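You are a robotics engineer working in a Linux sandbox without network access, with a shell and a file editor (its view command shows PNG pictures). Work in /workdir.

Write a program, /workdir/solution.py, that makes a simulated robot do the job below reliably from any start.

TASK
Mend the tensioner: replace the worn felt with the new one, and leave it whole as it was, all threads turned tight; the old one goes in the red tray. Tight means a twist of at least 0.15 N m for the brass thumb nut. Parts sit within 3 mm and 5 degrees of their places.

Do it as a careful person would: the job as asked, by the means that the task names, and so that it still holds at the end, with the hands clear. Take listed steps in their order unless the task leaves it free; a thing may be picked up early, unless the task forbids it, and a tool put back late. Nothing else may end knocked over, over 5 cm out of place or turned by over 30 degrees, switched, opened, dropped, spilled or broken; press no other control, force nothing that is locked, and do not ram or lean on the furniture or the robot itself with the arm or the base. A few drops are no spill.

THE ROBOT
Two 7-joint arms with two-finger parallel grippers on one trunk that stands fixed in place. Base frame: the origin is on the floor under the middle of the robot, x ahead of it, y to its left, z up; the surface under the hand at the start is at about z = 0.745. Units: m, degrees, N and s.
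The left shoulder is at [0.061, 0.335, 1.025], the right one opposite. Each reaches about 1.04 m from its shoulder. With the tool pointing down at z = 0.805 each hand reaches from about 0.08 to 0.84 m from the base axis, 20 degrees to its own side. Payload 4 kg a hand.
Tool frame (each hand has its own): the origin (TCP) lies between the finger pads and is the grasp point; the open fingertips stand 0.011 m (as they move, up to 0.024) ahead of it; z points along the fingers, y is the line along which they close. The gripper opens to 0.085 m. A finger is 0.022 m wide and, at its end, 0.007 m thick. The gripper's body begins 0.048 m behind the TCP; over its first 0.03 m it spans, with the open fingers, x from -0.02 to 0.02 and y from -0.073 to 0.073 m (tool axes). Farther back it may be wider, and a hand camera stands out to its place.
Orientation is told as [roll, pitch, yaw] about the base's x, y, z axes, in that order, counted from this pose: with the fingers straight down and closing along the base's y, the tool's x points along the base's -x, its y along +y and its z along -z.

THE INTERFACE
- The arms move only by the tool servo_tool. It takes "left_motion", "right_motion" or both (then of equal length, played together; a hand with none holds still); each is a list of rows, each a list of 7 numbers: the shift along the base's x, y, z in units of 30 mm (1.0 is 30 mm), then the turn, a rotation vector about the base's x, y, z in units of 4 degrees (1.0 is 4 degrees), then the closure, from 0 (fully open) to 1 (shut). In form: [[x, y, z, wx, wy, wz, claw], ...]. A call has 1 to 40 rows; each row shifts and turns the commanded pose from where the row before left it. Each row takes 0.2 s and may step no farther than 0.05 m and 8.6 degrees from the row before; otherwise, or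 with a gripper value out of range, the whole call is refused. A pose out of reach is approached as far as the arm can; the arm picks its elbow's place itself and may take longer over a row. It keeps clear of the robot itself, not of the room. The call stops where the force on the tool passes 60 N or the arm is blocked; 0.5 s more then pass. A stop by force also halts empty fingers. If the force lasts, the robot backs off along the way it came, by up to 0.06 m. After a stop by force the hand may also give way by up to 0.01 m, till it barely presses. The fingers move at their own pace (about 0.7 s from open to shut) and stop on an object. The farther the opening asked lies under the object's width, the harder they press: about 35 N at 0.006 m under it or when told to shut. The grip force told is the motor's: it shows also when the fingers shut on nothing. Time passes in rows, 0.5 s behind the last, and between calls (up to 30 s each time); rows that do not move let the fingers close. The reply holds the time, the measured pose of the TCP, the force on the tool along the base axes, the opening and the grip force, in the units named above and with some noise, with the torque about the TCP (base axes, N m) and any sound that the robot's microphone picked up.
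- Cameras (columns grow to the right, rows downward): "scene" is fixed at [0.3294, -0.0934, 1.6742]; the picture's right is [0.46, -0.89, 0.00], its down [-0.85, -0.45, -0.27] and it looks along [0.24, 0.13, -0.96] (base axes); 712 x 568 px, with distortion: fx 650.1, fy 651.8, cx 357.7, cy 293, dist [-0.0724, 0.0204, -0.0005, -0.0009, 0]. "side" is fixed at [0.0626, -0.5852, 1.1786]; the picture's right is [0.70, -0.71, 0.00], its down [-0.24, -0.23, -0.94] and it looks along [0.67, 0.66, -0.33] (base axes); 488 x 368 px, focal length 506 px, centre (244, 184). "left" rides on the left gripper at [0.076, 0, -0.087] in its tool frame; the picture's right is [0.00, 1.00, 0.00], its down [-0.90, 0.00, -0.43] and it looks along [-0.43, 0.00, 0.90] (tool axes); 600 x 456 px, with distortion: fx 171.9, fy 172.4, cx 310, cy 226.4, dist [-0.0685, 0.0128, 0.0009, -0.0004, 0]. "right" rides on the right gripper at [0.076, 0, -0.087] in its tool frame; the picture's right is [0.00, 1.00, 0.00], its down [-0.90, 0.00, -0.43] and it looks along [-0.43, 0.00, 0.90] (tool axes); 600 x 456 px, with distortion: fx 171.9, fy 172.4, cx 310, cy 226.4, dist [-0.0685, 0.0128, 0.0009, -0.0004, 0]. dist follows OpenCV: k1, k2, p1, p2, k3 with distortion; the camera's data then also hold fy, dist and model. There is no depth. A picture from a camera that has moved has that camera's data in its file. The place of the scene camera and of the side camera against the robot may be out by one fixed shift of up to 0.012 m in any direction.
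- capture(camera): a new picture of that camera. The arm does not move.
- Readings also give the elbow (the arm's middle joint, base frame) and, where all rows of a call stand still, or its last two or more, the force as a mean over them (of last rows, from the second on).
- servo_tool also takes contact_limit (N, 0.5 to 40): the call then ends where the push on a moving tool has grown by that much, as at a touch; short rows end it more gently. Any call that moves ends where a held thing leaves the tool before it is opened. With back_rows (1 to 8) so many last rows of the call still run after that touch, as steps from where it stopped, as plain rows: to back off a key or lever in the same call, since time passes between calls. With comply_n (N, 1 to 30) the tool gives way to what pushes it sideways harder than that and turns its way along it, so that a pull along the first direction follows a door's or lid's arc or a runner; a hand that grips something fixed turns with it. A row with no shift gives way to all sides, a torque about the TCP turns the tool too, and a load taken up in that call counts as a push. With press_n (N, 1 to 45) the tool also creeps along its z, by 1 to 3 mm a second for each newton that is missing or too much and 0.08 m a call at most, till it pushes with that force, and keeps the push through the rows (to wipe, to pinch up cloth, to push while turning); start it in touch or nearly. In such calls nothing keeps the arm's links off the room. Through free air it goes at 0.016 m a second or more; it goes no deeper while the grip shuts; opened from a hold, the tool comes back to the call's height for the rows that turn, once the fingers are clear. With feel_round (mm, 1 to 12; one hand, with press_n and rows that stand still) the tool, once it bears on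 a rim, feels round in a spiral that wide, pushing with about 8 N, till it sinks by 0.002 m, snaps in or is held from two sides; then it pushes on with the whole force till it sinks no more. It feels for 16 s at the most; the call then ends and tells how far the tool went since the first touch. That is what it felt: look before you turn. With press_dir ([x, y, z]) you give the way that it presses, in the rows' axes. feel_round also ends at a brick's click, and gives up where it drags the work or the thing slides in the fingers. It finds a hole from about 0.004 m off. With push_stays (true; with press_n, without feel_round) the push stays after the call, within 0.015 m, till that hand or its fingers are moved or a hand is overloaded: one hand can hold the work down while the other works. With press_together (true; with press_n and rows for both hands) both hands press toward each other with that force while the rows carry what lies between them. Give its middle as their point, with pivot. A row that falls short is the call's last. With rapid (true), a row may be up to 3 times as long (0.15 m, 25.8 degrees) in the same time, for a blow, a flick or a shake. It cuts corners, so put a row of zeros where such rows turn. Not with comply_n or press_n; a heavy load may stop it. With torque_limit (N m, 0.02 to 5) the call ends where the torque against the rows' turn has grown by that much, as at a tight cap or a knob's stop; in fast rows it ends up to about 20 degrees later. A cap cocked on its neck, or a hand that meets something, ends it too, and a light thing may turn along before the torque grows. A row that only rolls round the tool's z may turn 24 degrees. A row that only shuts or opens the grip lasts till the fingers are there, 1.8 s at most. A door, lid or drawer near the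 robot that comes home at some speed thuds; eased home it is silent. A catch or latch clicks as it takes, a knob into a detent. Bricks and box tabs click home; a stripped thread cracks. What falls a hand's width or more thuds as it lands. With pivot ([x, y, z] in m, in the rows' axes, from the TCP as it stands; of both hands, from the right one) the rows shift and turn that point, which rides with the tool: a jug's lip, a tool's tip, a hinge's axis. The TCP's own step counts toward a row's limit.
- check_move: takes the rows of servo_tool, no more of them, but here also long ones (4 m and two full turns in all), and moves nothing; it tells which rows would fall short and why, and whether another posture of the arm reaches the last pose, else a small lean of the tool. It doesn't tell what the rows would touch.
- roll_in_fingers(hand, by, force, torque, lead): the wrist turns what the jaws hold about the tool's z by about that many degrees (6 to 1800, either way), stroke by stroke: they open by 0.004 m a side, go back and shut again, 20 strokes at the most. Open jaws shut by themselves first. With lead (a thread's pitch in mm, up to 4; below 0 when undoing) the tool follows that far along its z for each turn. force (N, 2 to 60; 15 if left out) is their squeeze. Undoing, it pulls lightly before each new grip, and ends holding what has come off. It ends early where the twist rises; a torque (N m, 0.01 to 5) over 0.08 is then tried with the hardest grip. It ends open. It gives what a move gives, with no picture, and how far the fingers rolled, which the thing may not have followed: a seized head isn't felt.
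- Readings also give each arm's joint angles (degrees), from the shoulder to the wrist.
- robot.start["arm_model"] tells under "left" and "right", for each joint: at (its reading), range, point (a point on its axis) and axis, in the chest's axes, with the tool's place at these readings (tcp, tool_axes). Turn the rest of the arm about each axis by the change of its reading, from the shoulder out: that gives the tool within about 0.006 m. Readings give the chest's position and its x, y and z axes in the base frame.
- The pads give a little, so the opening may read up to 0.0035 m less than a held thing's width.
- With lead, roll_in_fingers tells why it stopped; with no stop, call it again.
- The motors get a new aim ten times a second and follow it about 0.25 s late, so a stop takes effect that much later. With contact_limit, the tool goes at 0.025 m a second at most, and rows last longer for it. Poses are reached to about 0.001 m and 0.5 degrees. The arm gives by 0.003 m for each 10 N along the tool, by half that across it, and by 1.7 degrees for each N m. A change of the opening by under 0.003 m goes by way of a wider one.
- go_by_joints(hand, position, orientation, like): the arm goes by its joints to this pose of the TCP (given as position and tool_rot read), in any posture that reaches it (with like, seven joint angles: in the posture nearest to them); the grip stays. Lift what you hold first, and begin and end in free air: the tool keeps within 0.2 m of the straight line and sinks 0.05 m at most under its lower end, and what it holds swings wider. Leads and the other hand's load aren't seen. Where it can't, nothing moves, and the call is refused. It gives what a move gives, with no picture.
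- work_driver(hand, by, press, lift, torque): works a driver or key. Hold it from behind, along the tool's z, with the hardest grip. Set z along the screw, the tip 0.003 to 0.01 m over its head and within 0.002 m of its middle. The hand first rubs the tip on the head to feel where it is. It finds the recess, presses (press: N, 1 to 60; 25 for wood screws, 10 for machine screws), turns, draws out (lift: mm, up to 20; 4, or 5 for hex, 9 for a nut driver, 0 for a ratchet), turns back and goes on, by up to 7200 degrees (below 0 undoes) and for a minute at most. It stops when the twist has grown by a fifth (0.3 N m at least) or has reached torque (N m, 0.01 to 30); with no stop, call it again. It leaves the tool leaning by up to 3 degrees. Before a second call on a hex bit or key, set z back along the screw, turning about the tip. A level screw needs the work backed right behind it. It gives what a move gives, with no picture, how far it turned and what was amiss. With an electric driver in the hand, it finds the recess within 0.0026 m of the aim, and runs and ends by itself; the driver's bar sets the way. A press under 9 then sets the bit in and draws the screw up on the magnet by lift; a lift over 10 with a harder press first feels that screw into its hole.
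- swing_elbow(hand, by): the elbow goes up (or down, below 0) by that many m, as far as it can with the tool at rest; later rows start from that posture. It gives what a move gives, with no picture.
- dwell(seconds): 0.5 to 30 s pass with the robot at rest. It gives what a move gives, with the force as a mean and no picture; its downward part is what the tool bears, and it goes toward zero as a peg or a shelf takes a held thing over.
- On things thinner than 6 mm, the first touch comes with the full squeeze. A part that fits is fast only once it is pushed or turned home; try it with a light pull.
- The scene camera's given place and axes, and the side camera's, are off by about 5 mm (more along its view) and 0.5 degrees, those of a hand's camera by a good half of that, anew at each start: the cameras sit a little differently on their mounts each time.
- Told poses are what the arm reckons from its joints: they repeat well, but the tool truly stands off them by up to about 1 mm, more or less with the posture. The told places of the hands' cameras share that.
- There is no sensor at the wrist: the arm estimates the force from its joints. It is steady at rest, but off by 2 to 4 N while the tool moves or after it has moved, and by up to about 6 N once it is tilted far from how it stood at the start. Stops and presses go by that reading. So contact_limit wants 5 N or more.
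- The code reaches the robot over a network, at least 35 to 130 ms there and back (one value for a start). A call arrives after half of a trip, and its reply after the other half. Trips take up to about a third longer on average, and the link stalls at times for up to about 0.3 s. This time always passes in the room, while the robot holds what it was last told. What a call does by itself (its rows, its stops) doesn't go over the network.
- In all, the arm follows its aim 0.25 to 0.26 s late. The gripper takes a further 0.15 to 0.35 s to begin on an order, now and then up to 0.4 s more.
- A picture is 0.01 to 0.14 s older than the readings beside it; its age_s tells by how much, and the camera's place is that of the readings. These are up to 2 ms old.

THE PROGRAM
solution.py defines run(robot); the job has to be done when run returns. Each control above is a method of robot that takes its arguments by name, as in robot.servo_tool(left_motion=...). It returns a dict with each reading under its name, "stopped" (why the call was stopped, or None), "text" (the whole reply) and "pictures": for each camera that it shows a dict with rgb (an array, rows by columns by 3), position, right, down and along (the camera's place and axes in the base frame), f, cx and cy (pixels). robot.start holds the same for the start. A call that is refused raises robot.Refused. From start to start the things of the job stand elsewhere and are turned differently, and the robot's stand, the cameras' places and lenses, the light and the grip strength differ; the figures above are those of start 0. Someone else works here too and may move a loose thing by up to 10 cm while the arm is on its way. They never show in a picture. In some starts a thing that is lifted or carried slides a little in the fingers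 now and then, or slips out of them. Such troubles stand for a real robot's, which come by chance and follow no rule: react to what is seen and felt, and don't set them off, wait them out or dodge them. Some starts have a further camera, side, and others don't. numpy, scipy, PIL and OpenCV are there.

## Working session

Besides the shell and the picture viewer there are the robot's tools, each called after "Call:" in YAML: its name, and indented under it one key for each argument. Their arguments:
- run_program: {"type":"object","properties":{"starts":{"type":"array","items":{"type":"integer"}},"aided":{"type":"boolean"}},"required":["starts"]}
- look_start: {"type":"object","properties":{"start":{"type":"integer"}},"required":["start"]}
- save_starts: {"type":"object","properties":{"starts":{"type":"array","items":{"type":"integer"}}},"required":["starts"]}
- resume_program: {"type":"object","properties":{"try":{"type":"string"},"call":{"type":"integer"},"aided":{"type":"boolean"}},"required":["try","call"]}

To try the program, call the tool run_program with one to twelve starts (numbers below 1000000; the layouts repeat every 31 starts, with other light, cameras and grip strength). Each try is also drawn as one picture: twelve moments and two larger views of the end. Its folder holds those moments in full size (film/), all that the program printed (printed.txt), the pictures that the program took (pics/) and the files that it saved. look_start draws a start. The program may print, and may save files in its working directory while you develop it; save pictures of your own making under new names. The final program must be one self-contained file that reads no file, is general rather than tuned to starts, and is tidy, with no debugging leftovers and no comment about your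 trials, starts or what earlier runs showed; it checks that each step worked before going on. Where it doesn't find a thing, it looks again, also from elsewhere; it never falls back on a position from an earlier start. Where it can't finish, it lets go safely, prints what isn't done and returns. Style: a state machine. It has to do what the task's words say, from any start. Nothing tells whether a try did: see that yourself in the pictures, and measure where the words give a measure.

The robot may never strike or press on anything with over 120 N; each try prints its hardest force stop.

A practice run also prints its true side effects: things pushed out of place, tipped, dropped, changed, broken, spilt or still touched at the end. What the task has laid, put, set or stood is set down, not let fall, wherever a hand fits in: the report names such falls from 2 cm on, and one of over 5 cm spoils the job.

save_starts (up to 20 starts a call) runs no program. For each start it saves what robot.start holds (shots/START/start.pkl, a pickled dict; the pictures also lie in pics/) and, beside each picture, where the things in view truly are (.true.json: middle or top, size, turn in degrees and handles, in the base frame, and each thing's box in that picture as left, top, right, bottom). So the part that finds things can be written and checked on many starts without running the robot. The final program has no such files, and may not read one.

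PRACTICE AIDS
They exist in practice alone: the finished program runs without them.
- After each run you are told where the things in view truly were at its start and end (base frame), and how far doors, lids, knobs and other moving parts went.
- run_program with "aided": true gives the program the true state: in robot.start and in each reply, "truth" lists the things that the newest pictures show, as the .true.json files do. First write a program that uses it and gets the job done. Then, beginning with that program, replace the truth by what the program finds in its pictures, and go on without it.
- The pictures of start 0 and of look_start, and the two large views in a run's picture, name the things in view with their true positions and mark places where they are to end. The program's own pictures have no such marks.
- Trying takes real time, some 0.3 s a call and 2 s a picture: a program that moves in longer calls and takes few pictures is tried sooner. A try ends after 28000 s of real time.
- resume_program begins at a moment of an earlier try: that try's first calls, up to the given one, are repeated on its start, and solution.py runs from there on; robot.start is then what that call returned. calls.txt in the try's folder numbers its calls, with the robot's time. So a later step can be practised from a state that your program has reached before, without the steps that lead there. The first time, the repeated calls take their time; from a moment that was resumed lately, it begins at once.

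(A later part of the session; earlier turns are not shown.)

```bash
cd /workdir; cut -c1-230 runs/008_start11/printed.txt | sed "s/('new felt', /N/;s/('sprung pr', /D/;s/('brass thu', /B/;s/('worn felt', /W/" | head -150
```

```text
  5.7 play10  p [0.3603, -0.4201, 1.0998] e [ 0.3 -0.1 -0.2] r [0.1, -0.1, -0.2] F [0.5, 2.6, 0.6] Tz 0.14 g 0.0853 0.1 el -0.6 q7 144.1 
  8.2 joints [  32.   40.   31.   74.  -20.   71. -140.] 2.2e-13 p [0.5934, 0.1822, 0.9296] e [ 0.3  0.1 -0.4] r [-0.1, 0.0, -41.2] F [-1.7, -1.1, -0.8] Tz -0.08 g 0.0853 0.0 el 0.19 q7 -139.1 
CAP overview [N[0.601, 0.413, 0.766], 0), D[0.67, 0.16, 0.772], 0), B[0.67, 0.16, 0.786], 0), W[0.67, 0.16, 0.762], 0)]
CAP scene [N[0.601, 0.413, 0.766], 0), D[0.67, 0.16, 0.772], 0), B[0.67, 0.16, 0.786], 0), W[0.67, 0.16, 0.762], 0)]
  10.0 play6  p [0.6505, 0.1654, 0.8597] e [-0.3 -0.1 -0.3] r [-0.1, 0.0, -41.1] F [-1.8, -1.8, -0.8] Tz -0.06 g 0.0505 0.1 el 0.18 q7 -139.7 
CAP cal [N[0.601, 0.413, 0.766], 0), D[0.67, 0.16, 0.772], 0), B[0.67, 0.16, 0.786], 0), W[0.67, 0.16, 0.762], 0)]
  11.4 play4  p [0.67, 0.1594, 0.8249] e [ 0.  -0.6 -0.1] r [-0.1, 0.0, -41.1] F [-1.3, -1.9, -0.2] Tz 0.0 g 0.0505 0.1 el 0.17 q7 -140.1 
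CAP cal [N[0.601, 0.413, 0.766], 0), D[0.67, 0.16, 0.772], 0), B[0.67, 0.16, 0.786], 0), W[0.67, 0.16, 0.762], 0)]
  15.7 joints [ 26.  57.  25.  60. -22.  68. -72.] 6.4e-10 p [0.67, 0.1597, 0.8248] e [ 0.  -0.3 -0.2] r [-0.2, 0.0, -111.1] F [0.5, -2.1, -0.8] Tz 0.01 g 0.0505 0.0 el 0.18 q7 -72.3 
  16.4 play1  p [0.6701, 0.1599, 0.8249] e [ 0.1 -0.1 -0.1] r [-0.1, 0.0, -111.0] F [0.4, -2.3, -0.9] Tz 0.02 g 0.0505 0.2 el 0.18 q7 -72.3 
CAP cal [N[0.601, 0.413, 0.766], 0), D[0.67, 0.16, 0.772], 0), B[0.67, 0.16, 0.786], 0), W[0.67, 0.16, 0.762], 0)]
  20.7 joints [ 26.  57.  25.  60. -22.  68.  -2.] 8.9e-11 p [0.6701, 0.1604, 0.8252] e [0.1 0.4 0.2] r [-0.2, 0.0, 179.2] F [-1.2, -0.8, -0.8] Tz -0.03 g 0.0505 0.1 el 0.18 q7 -3.2 
  21.4 play1  p [0.6701, 0.1603, 0.8253] e [0.1 0.3 0.3] r [-0.2, 0.0, 179.2] F [-1.2, -0.7, -0.8] Tz -0.04 g 0.0505 0.0 el 0.18 q7 -3.2 
CAP cal [N[0.601, 0.413, 0.766], 0), D[0.67, 0.16, 0.772], 0), B[0.67, 0.16, 0.786], 0), W[0.67, 0.16, 0.762], 0)]
  29.2 joints [  26.   57.   25.   60.  -22.   68. -142.] 7.8e-13 p [0.6703, 0.1604, 0.8248] e [ 0.3  0.4 -0.2] r [0.2, 0.0, -41.0] F [-1.6, -1.7, -0.1] Tz -0.13 g 0.0505 0.0 el 0.18 q7 -141.4 
  30.8 play2  p [0.6703, 0.1604, 0.8248] e [ 0.3  0.4 -0.2] r [0.2, 0.0, -41.0] F [-1.9, -1.9, 0.0] Tz -0.14 g 0.0151 0.1 el 0.18 q7 -141.4 
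CAP cal [N[0.601, 0.413, 0.766], 0), D[0.67, 0.16, 0.772], 0), B[0.67, 0.16, 0.786], 0), W[0.67, 0.16, 0.762], 0)]
  32.9 play7 {'contact_limit': 5} p [0.67, 0.1599, 0.817] e [ 0.  -0.1  5. ] r [0.2, 0.1, -41.0] F [-1.4, -1.5, 1.2] Tz 0.02 g 0.0151 0.4 el 0.18 q7 -141.2 ["stopped in row 7 (left hand): the force on the tool changed by as much a
  34.0 play3  p [0.6703, 0.1599, 0.8171] e [0.3 0.  0.1] r [0.2, 0.0, -41.0] F [-0.8, -1.6, 0.0] Tz 0.04 g 0.0151 0.0 el 0.18 q7 -141.2 
z0 0.7448571428571429
  34.8 play1  p [0.6697, 0.1602, 0.8253] e [-0.3  0.2  0.3] r [0.2, 0.0, -41.0] F [-1.1, -0.7, -1.4] Tz -0.07 g 0.0151 0.0 el 0.18 q7 -141.3 
  36.1 play2  p [0.6697, 0.1601, 0.8252] e [-0.3  0.1  0.2] r [0.2, 0.0, -41.0] F [-1.2, -0.6, -1.3] Tz -0.1 g 0.0424 0.0 el 0.18 q7 -141.3 
  37.7 play5  p [0.67, 0.1604, 0.8037] e [ 0.   0.4 -0.4] r [-0.5, -0.1, -41.0] F [-1.0, -0.5, -0.7] Tz -0.02 g 0.0424 0.1 el 0.18 q7 -140.5 
  38.8 play3  p [0.6702, 0.1592, 0.8042] e [ 0.2 -0.4 -0.4] r [0.2, 0.0, -41.0] F [-1.0, 0.0, -2.0] Tz -0.06 g 0.0424 0.0 el 0.17 q7 -141.0 
  40.0 play3  p [0.67, 0.1604, 0.8042] e [ 0.2 -0.  -0.3] r [0.2, 0.1, -41.0] F [-0.4, -0.4, -2.0] Tz -0.12 g 0.0424 0.0 el 0.17 q7 -140.9 
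  41.1 play3  p [0.67, 0.1604, 0.8041] e [ 0.2  0.4 -0.4] r [0.2, 0.1, -41.0] F [0.0, -0.2, -1.9] Tz -0.15 g 0.0424 0.0 el 0.17 q7 -140.9 
CAP pregrip [N[0.601, 0.413, 0.766], 0), D[0.67, 0.16, 0.772], 0), B[0.67, 0.16, 0.786], 0), W[0.67, 0.16, 0.762], 0)]
  46.4 play15  p [0.6695, 0.1604, 0.8047] e [-0.3  0.4 -2.1] r [-0.1, 0.1, -40.9] F [1.8, -1.9, -4.4] Tz -0.07 g 0.0292 23.2 el 0.18 q7 -141.0 
  52.3 play16  p [0.6694, 0.1605, 0.8047] e [-0.4  0.5 -2.4] r [-0.2, 0.0, -41.0] F [1.1, -0.6, -5.5] Tz 0.03 g 0.0292 23.3 el 0.18 q7 -140.8 
  58.2 play16  p [0.6698, 0.1603, 0.8056] e [-0.   0.3 -1.9] r [-0.2, -0.2, -41.1] F [0.6, -1.0, -5.3] Tz -0.07 g 0.0292 23.7 el 0.18 q7 -140.3 
  64.1 play16  p [0.6699, 0.1602, 0.8067] e [ 0.1  0.2 -1.1] r [-0.2, -0.1, -40.9] F [-0.4, -1.3, -3.6] Tz -0.13 g 0.0292 23.2 el 0.18 q7 -140.6 
  70.0 play16  p [0.6697, 0.1603, 0.8066] e [-0.1  0.3 -1.5] r [-0.2, -0.1, -40.9] F [1.8, 0.2, -6.5] Tz -0.07 g 0.0292 23.0 el 0.18 q7 -140.5 
  76.1 play16  p [0.6696, 0.1604, 0.8067] e [-0.2  0.4 -1.8] r [-0.2, -0.2, -40.9] F [0.1, -0.7, -5.1] Tz -0.04 g 0.0292 23.6 el 0.18 q7 -140.2 
  81.7 play16  p [0.6704, 0.1597, 0.8072] e [ 0.6 -0.3 -1.6] r [-0.2, -0.2, -40.9] F [0.3, -0.4, -5.4] Tz -0.07 g 0.0289 23.9 el 0.18 q7 -140.5 
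  87.6 play16  p [0.67, 0.1601, 0.8077] e [ 0.2  0.1 -1.4] r [-0.1, -0.2, -41.1] F [1.0, -0.2, -6.3] Tz -0.04 g 0.0289 23.6 el 0.17 q7 -140.2 
  93.5 play16  p [0.6695, 0.1604, 0.8088] e [-0.3  0.4 -0.7] r [0.0, -0.4, -41.0] F [-0.2, -2.0, -5.2] Tz -0.07 g 0.0289 24.1 el 0.17 q7 -140.2 
  99.6 play16  p [0.6697, 0.1603, 0.8086] e [-0.1  0.3 -1.2] r [0.0, -0.3, -41.0] F [0.2, 0.8, -5.8] Tz -0.08 g 0.0289 23.9 el 0.17 q7 -140.2 
  105.5 play16  p [0.6698, 0.1602, 0.8093] e [-0.   0.2 -0.8] r [-0.1, -0.2, -41.0] F [-0.3, -1.0, -4.9] Tz 0.0 g 0.0289 24.0 el 0.17 q7 -140.2 
  111.6 play16  p [0.6701, 0.1597, 0.8101] e [ 0.3 -0.3 -0.4] r [-0.1, -0.2, -41.0] F [-0.3, -1.2, -5.3] Tz -0.06 g 0.0289 23.7 el 0.17 q7 -140.3 
  117.4 play16  p [0.67, 0.1598, 0.8101] e [ 0.2 -0.2 -0.7] r [0.0, -0.3, -41.1] F [-0.7, -1.6, -5.4] Tz -0.13 g 0.0289 23.8 el 0.17 q7 -140.1 
  123.3 play16  p [0.6698, 0.16, 0.8108] e [-0.  -0.  -0.3] r [-0.1, -0.2, -40.9] F [1.1, -0.9, -5.1] Tz -0.01 g 0.0289 24.0 el 0.17 q7 -140.3 
  129.2 play16  p [0.6695, 0.1602, 0.8113] e [-0.3  0.2 -0.2] r [0.0, -0.1, -41.0] F [0.9, -1.3, -6.1] Tz -0.08 g 0.0289 23.8 el 0.17 q7 -140.3 
  135.3 play16  p [0.6702, 0.1599, 0.812] e [ 0.4 -0.1  0.2] r [-0.1, -0.4, -40.9] F [2.3, -1.7, -4.8] Tz -0.07 g 0.0289 23.5 el 0.17 q7 -140.1 
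  141.6 play16  p [0.6699, 0.1602, 0.8125] e [0.1 0.2 0.4] r [0.0, -0.2, -41.0] F [0.4, 0.2, -6.4] Tz -0.11 g 0.0289 23.9 el 0.17 q7 -139.9 
  147.7 play16  p [0.6696, 0.1599, 0.8151] e [-0.2 -0.1  2.6] r [-0.1, -0.4, -41.0] F [-0.1, -0.7, -2.4] Tz -0.1 g 0.0289 23.6 el 0.17 q7 -139.9 
strokes 18
CAP nut off [N[0.601, 0.413, 0.766], 0), D[0.67, 0.16, 0.772], 0), B[0.67, 0.159, 0.795], 0), W[0.67, 0.16, 0.762], 0)]
  149.1 play4  p [0.67, 0.1604, 0.827] e [0.2 0.4 2.5] r [-0.1, -0.4, -41.0] F [-0.6, -0.8, -3.0] Tz -0.26 g 0.0289 23.6 el 0.17 q7 -140.1 
CAP nut held [N[0.601, 0.413, 0.766], 0), D[0.67, 0.16, 0.772], 0), B[0.67, 0.16, 0.807], 0), W[0.67, 0.16, 0.762], 0)]
  151.5 play9  p [0.5544, 0.1567, 0.7778] e [-0.2  0.   2.7] r [-0.4, -0.2, -45.0] F [-0.2, -0.4, -0.7] Tz 0.03 g 0.0289 24.6 el 0.16 q7 -132.8 
  153.2 play5 {'contact_limit': 5} p [0.5547, 0.1566, 0.7719] e [ 0.1 -0.1  6.8] r [-0.4, -0.2, -45.0] F [-1.1, -0.2, -0.1] Tz 0.09 g 0.0289 24.0 el 0.16 q7 -132.6 ["stopped in row 5 (left hand): the force on the tool changed by a
CAP set [N[0.601, 0.413, 0.766], 0), D[0.67, 0.16, 0.772], 0), B[0.555, 0.156, 0.752], 0), W[0.67, 0.16, 0.762], 0)]
  154.6 play2  p [0.5547, 0.1565, 0.7719] e [ 0.  -0.1  0. ] r [-0.4, -0.2, -45.0] F [-0.6, -0.5, -0.5] Tz 0.1 g 0.0424 0.0 el 0.16 q7 -132.6 
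CAP released [N[0.601, 0.413, 0.766], 0), D[0.67, 0.16, 0.772], 0), B[0.555, 0.156, 0.751], 0), W[0.67, 0.16, 0.762], 0)]
  155.8 play3  p [0.5546, 0.1568, 0.7996] e [-0.   0.1 -0.3] r [-0.3, -0.2, -45.0] F [-0.3, -1.5, -1.2] Tz -0.17 g 0.0424 0.0 el 0.16 q7 -133.6 
CAP parked [N[0.601, 0.413, 0.766], 0), D[0.67, 0.16, 0.772], 0), B[0.555, 0.156, 0.751], 0), W[0.67, 0.16, 0.762], 0)]
  157.0 play3  p [0.5545, 0.1564, 0.8296] e [-0.1 -0.3 -0.3] r [-0.3, -0.2, -45.0] F [-0.3, -1.2, -2.3] Tz -0.02 g 0.0424 0.0 el 0.17 q7 -134.7 
CAP parked [N[0.601, 0.413, 0.766], 0), D[0.67, 0.16, 0.772], 0), B[0.555, 0.156, 0.751], 0), W[0.67, 0.16, 0.762], 0)]
  159.0 play7  p [0.6695, 0.1603, 0.8299] e [-0.5  0.3  0. ] r [0.3, 0.2, -41.1] F [-0.6, -0.4, -0.6] Tz -0.09 g 0.0424 0.0 el 0.17 q7 -140.3 
CAP disc on stud [N[0.601, 0.413, 0.766], 0), D[0.67, 0.16, 0.772], 0), B[0.555, 0.156, 0.751], 0), W[0.67, 0.16, 0.762], 0)]
  160.8 play6  p [0.6703, 0.1604, 0.7942] e [ 0.3  0.4 -0.4] r [0.3, 0.2, -41.1] F [0.0, -1.4, -0.3] Tz -0.07 g 0.0343 0.0 el 0.17 q7 -139.6 
  161.9 play3  p [0.6698, 0.1599, 0.7948] e [ 0.1  0.3 -0.3] r [0.1, -0.3, -40.6] F [0.5, -0.9, -0.9] Tz -0.05 g 0.0343 0.1 el 0.17 q7 -139.6 
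  163.1 play3  p [0.6698, 0.1599, 0.7948] e [-0.1  0.2 -0.1] r [-0.4, 0.0, -41.1] F [-0.5, -0.1, -1.2] Tz -0.14 g 0.0343 0.0 el 0.17 q7 -139.2 
CAP disc pre [N[0.601, 0.413, 0.766], 0), D[0.67, 0.16, 0.772], 0), B[0.555, 0.156, 0.751], 0), W[0.67, 0.16, 0.762], 0)]
  164.7 play2  p [0.6699, 0.1598, 0.7949] e [-0.   0.1 -0. ] r [-0.1, 0.4, -41.1] F [-0.7, -0.2, -1.2] Tz -0.14 g 0.02 35.0 el 0.17 q7 -139.6 
CAP disc grip [N[0.601, 0.413, 0.766], 0), D[0.67, 0.16, 0.773], 0), B[0.555, 0.156, 0.751], 0), W[0.67, 0.16, 0.762], 0)]
  166.7 play7  p [0.6699, 0.1599, 0.8285] e [-0.   0.2 -0.4] r [-0.1, 0.4, -41.1] F [-1.1, -0.6, -2.3] Tz -0.18 g 0.02 34.9 el 0.17 q7 -140.3 
CAP disc held [N[0.601, 0.413, 0.766], 0), D[0.67, 0.16, 0.806], 0), B[0.555, 0.156, 0.751], 0), W[0.67, 0.16, 0.762], 0)]
  169.1 play9  p [0.5741, 0.2242, 0.7804] e [ 0.2  0.2 -0.2] r [0.4, 0.1, -37.2] F [-0.5, -0.8, -0.4] Tz 0.08 g 0.02 35.0 el 0.18 q7 -132.3 
  170.8 play5 {'contact_limit': 5} p [0.5736, 0.2239, 0.7751] e [-0.3 -0.1  4.5] r [0.3, 0.1, -37.2] F [0.3, -1.0, -0.5] Tz 0.01 g 0.02 34.4 el 0.18 q7 -132.1 ["stopped in row 5 (left hand): the force on the tool changed by as muc
CAP set [N[0.601, 0.413, 0.766], 0), D[0.574, 0.224, 0.753], 0), B[0.555, 0.156, 0.751], 0), W[0.67, 0.16, 0.762], 0)]
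  172.2 play2  p [0.5736, 0.2239, 0.7751] e [0. 0. 0.] r [0.3, 0.1, -37.2] F [0.2, -1.2, -1.0] Tz -0.02 g 0.0321 0.0 el 0.18 q7 -132.1 
CAP released [N[0.601, 0.413, 0.766], 0), D[0.574, 0.224, 0.753], 0), B[0.555, 0.156, 0.751], 0), W[0.67, 0.16, 0.762], 0)]
  173.4 play3  p [0.5744, 0.2236, 0.7998] e [ 0.5 -0.4 -0.1] r [0.3, 0.1, -37.2] F [0.2, -0.2, -2.5] Tz -0.24 g 0.0321 0.0 el 0.19 q7 -133.0 
CAP parked [N[0.601, 0.413, 0.766], 0), D[0.574, 0.224, 0.753], 0), B[0.555, 0.156, 0.751], 0), W[0.67, 0.16, 0.762], 0)]
  174.6 play3  p [0.5744, 0.2244, 0.8302] e [0.5 0.4 0.3] r [0.3, 0.1, -37.2] F [-0.2, -0.1, -1.2] Tz -0.13 g 0.0321 0.1 el 0.19 q7 -134.1 
CAP parked [N[0.601, 0.413, 0.766], 0), D[0.574, 0.224, 0.753], 0), B[0.555, 0.156, 0.751], 0), W[0.67, 0.16, 0.762], 0)]
  176.6 play7  p [0.6702, 0.1601, 0.8299] e [0.2 0.1 0. ] r [-0.3, 0.0, -40.9] F [0.1, 0.3, -1.2] Tz 0.0 g 0.0321 0.2 el 0.17 q7 -139.9 
CAP worn on stud [N[0.601, 0.413, 0.766], 0), D[0.574, 0.224, 0.753], 0), B[0.555, 0.156, 0.751], 0), W[0.67, 0.16, 0.762], 0)]
  178.6 play7  p [0.6704, 0.1602, 0.7841] e [0.4 0.2 0.5] r [-0.3, -0.1, -40.9] F [-1.3, 0.0, -1.2] Tz -0.04 g 0.0459 0.0 el 0.17 q7 -138.9 
  179.8 play3  p [0.67, 0.1601, 0.7826] e [ 0.4  0.3 -0.5] r [0.4, 0.1, -40.9] F [-0.5, -1.0, -1.3] Tz -0.05 g 0.0459 0.0 el 0.16 q7 -139.3 
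  180.9 play3  p [0.67, 0.1594, 0.7841] e [ 0.4 -0.3 -0. ] r [-0.3, -0.1, -40.9] F [-0.9, -0.9, -1.0] Tz -0.16 g 0.0459 0.1 el 0.17 q7 -139.0 
  182.1 play3  p [0.6699, 0.1604, 0.7833] e [ 0.3  0.1 -0.4] r [0.2, 0.1, -41.2] F [-0.4, -0.8, 0.1] Tz -0.07 g 0.0459 0.1 el 0.16 q7 -138.8 
CAP worn pre [N[0.601, 0.413, 0.766], 0), D[0.574, 0.224, 0.753], 0), B[0.555, 0.156, 0.751], 0), W[0.67, 0.16, 0.762], 0)]
  184.2 play2  p [0.6699, 0.1605, 0.7833] e [ 0.3  0.2 -0.4] r [0.2, 0.1, -41.2] F [-0.3, -0.9, 0.3] Tz -0.07 g 0.0332 32.8 el 0.16 q7 -138.8 
CAP worn grip [N[0.601, 0.413, 0.766], 0), D[0.574, 0.224, 0.753], 0), B[0.555, 0.156, 0.751], 0), W[0.671, 0.16, 0.763], 3)]
  186.4 play8  p [0.6699, 0.1602, 0.8234] e [ 0.3 -0.1 -0.3] r [0.2, 0.1, -41.2] F [-0.9, -0.2, -1.6] Tz -0.11 g 0.0332 32.2 el 0.17 q7 -139.7 
CAP worn held [N[0.601, 0.413, 0.766], 0), D[0.574, 0.224, 0.753], 0), B[0.555, 0.156, 0.751], 0), W[0.671, 0.16, 0.803], 3)]
tilt 0
  189.2 play11  p [0.62, -0.0699, 0.8166] e [-0.   0.1  0.2] r [0.1, -0.1, -60.8] F [-0.1, 0.1, -1.6] Tz -0.09 g 0.0332 32.2 el 0.07 q7 -145.7 
CAP over tray [N[0.601, 0.413, 0.766], 0), D[0.574, 0.224, 0.753], 0), B[0.555, 0.156, 0.751], 0), W[0.62, -0.071, 0.796], 3)]
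  191.4 play7 {'contact_limit': 6} p [0.6197, -0.0693, 0.7749] e [-0.3  0.7 -0.5] r [0.1, -0.1, -60.8] F [0.1, -0.7, 0.3] Tz 0.02 g 0.0332 32.4 el 0.07 q7 -145.0 
CAP in tray [N[0.601, 0.413, 0.766], 0), D[0.574, 0.224, 0.753], 0), B[0.555, 0.156, 0.751], 0), W[0.62, -0.07, 0.755], 3)]
  192.8 play2  p [0.6197, -0.0693, 0.775] e [-0.3  0.7 -0.4] r [0.1, -0.1, -60.8] F [0.2, -0.8, 0.5] Tz 0.01 g 0.044 0.1 el 0.07 q7 -145.0 
  194.2 play4  p [0.6204, -0.0703, 0.8261] e [ 0.4 -0.3 -0.3] r [0.2, -0.1, -60.8] F [-1.1, -0.1, -1.2] Tz -0.13 g 0.044 0.1 el 0.07 q7 -146.0 
CAP tray after [N[0.601, 0.413, 0.766], 0), D[0.574, 0.224, 0.753], 0), B[0.555, 0.156, 0.751], 0), W[0.62, -0.07, 0.752], 0)]
  197.2 play12  p [0.6701, 0.1601, 0.8296] e [ 0.1  0.1 -0.3] r [0.0, -0.3, -41.1] F [-0.4, -0.1, 0.4] Tz -0.04 g 0.044 0.0 el 0.17 q7 -140.0 
CAP bare stud [N[0.601, 0.413, 0.766], 0), D[0.574, 0.224, 0.753], 0), B[0.555, 0.156, 0.751], 0), W[0.62, -0.07, 0.752], 0)]
  198.6 play4  p [0.6698, 0.1598, 0.8044] e [-0.2 -0.2 -0.5] r [-0.1, -0.1, -41.0] F [-1.3, -0.3, -1.6] Tz -0.07 g 0.044 0.0 el 0.17 q7 -139.6 
CAP bare stud [N[0.601, 0.413, 0.766], 0), D[0.574, 0.224, 0.753], 0), B[0.555, 0.156, 0.751], 0), W[0.62, -0.07, 0.752], 0)]
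  199.6 play2  p [0.6699, 0.1598, 0.8296] e [-0.1 -0.2 -0.3] r [-0.1, -0.1, -41.0] F [-1.2, -1.0, -2.7] Tz -0.18 g 0.044 0.0 el 0.17 q7 -140.1 
tilt 0
  202.7 play13  p [0.6003, 0.4135, 0.8292] e [-0.7  0.5 -0.7] r [0.0, -0.1, -16.5] F [-0.3, -2.1, -1.7] Tz -0.11 g 0.05 0.1 el 0.28 q7 -132.6 
CAP holder [N[0.601, 0.413, 0.766], 0), D[0.574, 0.224, 0.753], 0), B[0.555, 0.156, 0.751], 0), W[0.62, -0.07, 0.752], 0)]
  204.1 play4  p [0.6005, 0.4128, 0.8049] e [-0.5 -0.2 -0.5] r [0.0, -0.1, -16.5] F [-1.0, -0.5, -0.8] Tz 0.07 g 0.05 0.0 el 0.28 q7 -131.7 
CAP holder [N[0.601, 0.413, 0.766], 0), D[0.574, 0.224, 0.753], 0), B[0.555, 0.156, 0.751], 0), W[0.62, -0.07, 0.752], 0)]
  205.7 play5  p [0.6005, 0.4134, 0.7848] e [-0.5  0.4 -0.6] r [0.0, -0.1, -16.5] F [0.2, -1.8, 0.2] Tz 0.06 g 0.05 0.0 el 0.28 q7 -130.9 
  206.9 play3  p [0.6012, 0.4126, 0.785] e [-0.3  0.  -0.9] r [0.0, -0.1, -16.5] F [-0.3, -1.4, -0.2] Tz 0.0 g 0.05 0.0 el 0.28 q7 -131.0 
  208.0 play3  p [0.6007, 0.4135, 0.786] e [-0.6  0.5 -0.3] r [0.0, -0.1, -16.5] F [-1.0, -1.3, -0.9] Tz -0.02 g 0.05 0.1 el 0.28 q7 -130.9 
  209.2 play3  p [0.6011, 0.4125, 0.7849] e [-0.5  0.  -0.7] r [-0.3, 0.3, -17.0] F [-1.2, 0.1, -0.6] Tz -0.03 g 0.05 0.1 el 0.29 q7 -130.8 
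CAP new pre [N[0.601, 0.413, 0.766], 0), D[0.574, 0.224, 0.753], 0), B[0.555, 0.156, 0.751], 0), W[0.62, -0.07, 0.752], 0)]
  211.3 play2  p [0.6012, 0.4125, 0.785] e [-0.4  0.  -0.6] r [-0.3, 0.3, -17.0] F [-0.8, -0.1, -0.7] Tz -0.01 g 0.0335 31.8 el 0.29 q7 -130.8 
CAP new grip [N[0.601, 0.413, 0.766], 1), D[0.574, 0.224, 0.753], 0), B[0.555, 0.156, 0.751], 0), W[0.62, -0.07, 0.752], 0)]
  213.5 play8  p [0.601, 0.4131, 0.8254] e [-0.6  0.6 -0.2] r [-0.2, 0.3, -17.0] F [-0.5, -0.9, -2.2] Tz -0.09 g 0.0335 31.7 el 0.28 q7 -132.2 
CAP new held [N[0.601, 0.413, 0.807], 1), D[0.574, 0.224, 0.753], 0), B[0.555, 0.156, 0.751], 0), W[0.62, -0.07, 0.752], 0)]
  216.7 play13  p [0.6696, 0.1592, 0.8176] e [-0.4 -0.8 -0.8] r [-0.1, 0.1, -40.7] F [-0.6, -0.5, -1.8] Tz -0.16 g 0.0335 31.7 el 0.17 q7 -140.1 
  217.8 play3  p [0.6699, 0.1607, 0.8187] e [-0.5 -0.1 -0.4] r [-0.2, 0.1, -41.2] F [-0.2, -1.1, -2.1] Tz -0.13 g 0.0335 31.8 el 0.17 q7 -139.5 
  218.9 play3  p [0.6704, 0.1596, 0.8179] e [-0.1 -0.5 -0.9] r [0.3, -0.1, -41.2] F [-0.4, -1.5, -1.4] Tz -0.09 g 0.0335 31.9 el 0.17 q7 -139.6 
  220.1 play3  p [0.6699, 0.1607, 0.8184] e [-0.2  0.2 -0.8] r [-0.2, 0.1, -40.7] F [-0.5, -1.3, -1.3] Tz -0.05 g 0.0335 31.8 el 0.17 q7 -139.9 
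CAP new over stud [N[0.669, 0.161, 0.8], 1), D[0.574, 0.224, 0.753], 0), B[0.555, 0.156, 0.751], 0), W[0.62, -0.07, 0.752], 0)]
  223.1 play12 {'contact_limit': 6} p [0.6696, 0.1599, 0.7831] e [-0.4 -0.1 -0.8] r [-0.2, 0.1, -40.7] F [-0.1, -1.0, 0.4] Tz 0.07 g 0.0335 32.1 el 0.17 q7 -139.3 
CAP new down [N[0.669, 0.16, 0.764], 1), D[0.574, 0.224, 0.753], 0), B[0.555, 0.156, 0.751], 0), W[0.62, -0.07, 0.752], 0)]
  224.5 play2  p [0.6695, 0.1599, 0.7832] e [-0.5 -0.1 -0.7] r [-0.2, 0.1, -40.7] F [-0.1, -1.1, 0.2] Tz 0.08 g 0.0464 0.1 el 0.17 q7 -139.3 
CAP new released [N[0.669, 0.16, 0.762], 0), D[0.574, 0.224, 0.753], 0), B[0.555, 0.156, 0.751], 0), W[0.62, -0.07, 0.752], 0)]
  225.9 play4  p [0.6701, 0.1607, 0.83] e [0.1 0.7 0.1] r [-0.1, 0.1, -40.7] F [-0.8, -0.2, -1.5] Tz -0.2 g 0.0464 0.1 el 0.17 q7 -140.2 
CAP new on stud [N[0.669, 0.16, 0.762], 0), D[0.574, 0.224, 0.753], 0), B[0.555, 0.156, 0.751], 0), W[0.62, -0.07, 0.752], 0)]
  227.9 play7  p [0.5731, 0.2235, 0.8297] e [-0.9 -0.5 -0.2] r [0.0, 0.0, -36.9] F [0.1, -1.0, -0.3] Tz -0.05 g 0.0343 0.1 el 0.19 q7 -134.1 
CAP sprung pressure disc parked [N[0.669, 0.16, 0.762], 0), D[0.574, 0.224, 0.753], 0), B[0.555, 0.156, 0.751], 0), W[0.62, -0.07, 0.752], 0)]
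  229.9 play7  p [0.5733, 0.2239, 0.7747] e [-0.7 -0.1  0.1] r [0.0, 0.0, -36.9] F [-0.9, -0.7, -0.4] Tz -0.03 g 0.0343 0.1 el 0.18 q7 -131.8 
  231.0 play3  p [0.5743, 0.2242, 0.7745] e [-0.4  0.1 -0.1] r [0.0, 0.0, -37.4] F [-1.2, -0.7, -0.5] Tz -0.08 g 0.0343 0.1 el 0.18 q7 -131.4 
  232.2 play3  p [0.5742, 0.2242, 0.7745] e [-0.2  0.3 -0.2] r [0.0, 0.0, -36.9] F [-1.0, -0.2, -0.7] Tz -0.08 g 0.0343 0.1 el 0.18 q7 -131.8 
  233.3 play3  p [0.5731, 0.224, 0.7746] e [-1.1  0.3 -0.3] r [0.0, 0.0, -37.4] F [0.1, 0.2, -0.8] Tz -0.03 g 0.0343 0.0 el 0.18 q7 -131.4 
CAP sprung pressure disc pre [N[0.669, 0.16, 0.762], 0), D[0.574, 0.224, 0.753], 0), B[0.555, 0.156, 0.751], 0), W[0.62, -0.07, 0.752], 0)]
  235.4 play2  p [0.5731, 0.224, 0.7747] e [-1.1  0.3 -0.2] r [0.0, 0.0, -37.4] F [0.1, 0.0, -1.0] Tz -0.03 g 0.02 41.1 el 0.18 q7 -131.4 
CAP sprung pressure disc grip [N[0.669, 0.16, 0.762], 0), D[0.573, 0.224, 0.753], 0), B[0.555, 0.156, 0.751], 0), W[0.62, -0.07, 0.752], 0)]
  238.2 play11  p [0.5737, 0.2241, 0.8297] e [-0.5  0.4 -0.2] r [0.0, 0.0, -37.4] F [-0.2, -0.9, -3.1] Tz -0.1 g 0.02 41.0 el 0.19 q7 -133.5 
CAP sprung pressure disc held [N[0.669, 0.16, 0.762], 0), D[0.574, 0.224, 0.808], 0), B[0.555, 0.156, 0.751], 0), W[0.62, -0.07, 0.752], 0)]
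  240.2 play7  p [0.6691, 0.1599, 0.8254] e [-0.9 -0.1 -0.2] r [-0.1, 0.1, -41.1] F [-0.7, -0.5, -1.4] Tz -0.05 g 0.02 41.1 el 0.17 q7 -139.7 
  241.4 play3  p [0.6708, 0.1606, 0.8257] e [-0.1  0.5 -0.2] r [0.0, 0.1, -40.6] F [-0.7, -0.7, -0.5] Tz -0.11 g 0.02 41.3 el 0.17 q7 -140.1 
  242.5 play3  p [0.6698, 0.1601, 0.8262] e [-0.3  0.6  0.4] r [0.0, 0.0, -41.1] F [-0.6, 0.1, -1.0] Tz -0.15 g 0.02 40.6 el 0.17 q7 -139.6 
  243.7 play3  p [0.6697, 0.1602, 0.826] e [-0.6  0.8  0.7] r [0.0, 0.1, -41.1] F [-0.4, -0.1, -0.8] Tz -0.14 g 0.02 40.9 el 0.17 q7 -139.6 
CAP disc over stud [N[0.669, 0.16, 0.762], 0), D[0.67, 0.16, 0.804], 0), B[0.555, 0.156, 0.751], 0), W[0.62, -0.07, 0.752], 0)]
  246.5 play11 {'contact_limit': 6} p [0.6698, 0.1608, 0.7939] e [-0.2  0.8 -0.7] r [-0.1, 0.1, -41.1] F [-0.5, -0.6, 0.0] Tz 0.13 g 0.0197 41.0 el 0.17 q7 -138.9 
CAP disc down [N[0.669, 0.16, 0.762], 0), D[0.67, 0.161, 0.774], 0), B[0.555, 0.156, 0.751], 0), W[0.62, -0.07, 0.752], 0)]
  247.9 play2  p [0.6696, 0.1609, 0.7948] e [-0.4  0.9  0.2] r [-0.1, 0.1, -41.1] F [-0.7, -0.3, -0.4] Tz 0.0 g 0.0335 0.0 el 0.17 q7 -138.9 
CAP disc released [N[0.669, 0.16, 0.762], 0), D[0.67, 0.161, 0.772], 0), B[0.555, 0.156, 0.751], 0), W[0.62, -0.07, 0.752], 0)]
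  249.3 play4  p [0.6704, 0.1612, 0.8296] e [ 0.4  1.2 -0.3] r [0.0, 0.1, -41.1] F [-0.6, -0.6, -0.9] Tz -0.05 g 0.0335 0.1 el 0.17 q7 -139.7 
CAP disc on stud [N[0.669, 0.16, 0.762], 0), D[0.67, 0.161, 0.772], 0), B[0.555, 0.156, 0.751], 0), W[0.62, -0.07, 0.752], 0)]
  251.3 play7  p [0.5549, 0.1566, 0.8296] e [-0.1  0.6 -0.3] r [0.1, 0.2, -44.8] F [0.4, -0.4, -1.0] Tz -0.04 g 0.0435 0.1 el 0.16 q7 -134.9 
CAP brass thumb nut parked [N[0.669, 0.16, 0.762], 0), D[0.67, 0.161, 0.772], 0), B[0.555, 0.156, 0.751], 0), W[0.62, -0.07, 0.752], 0)]
```

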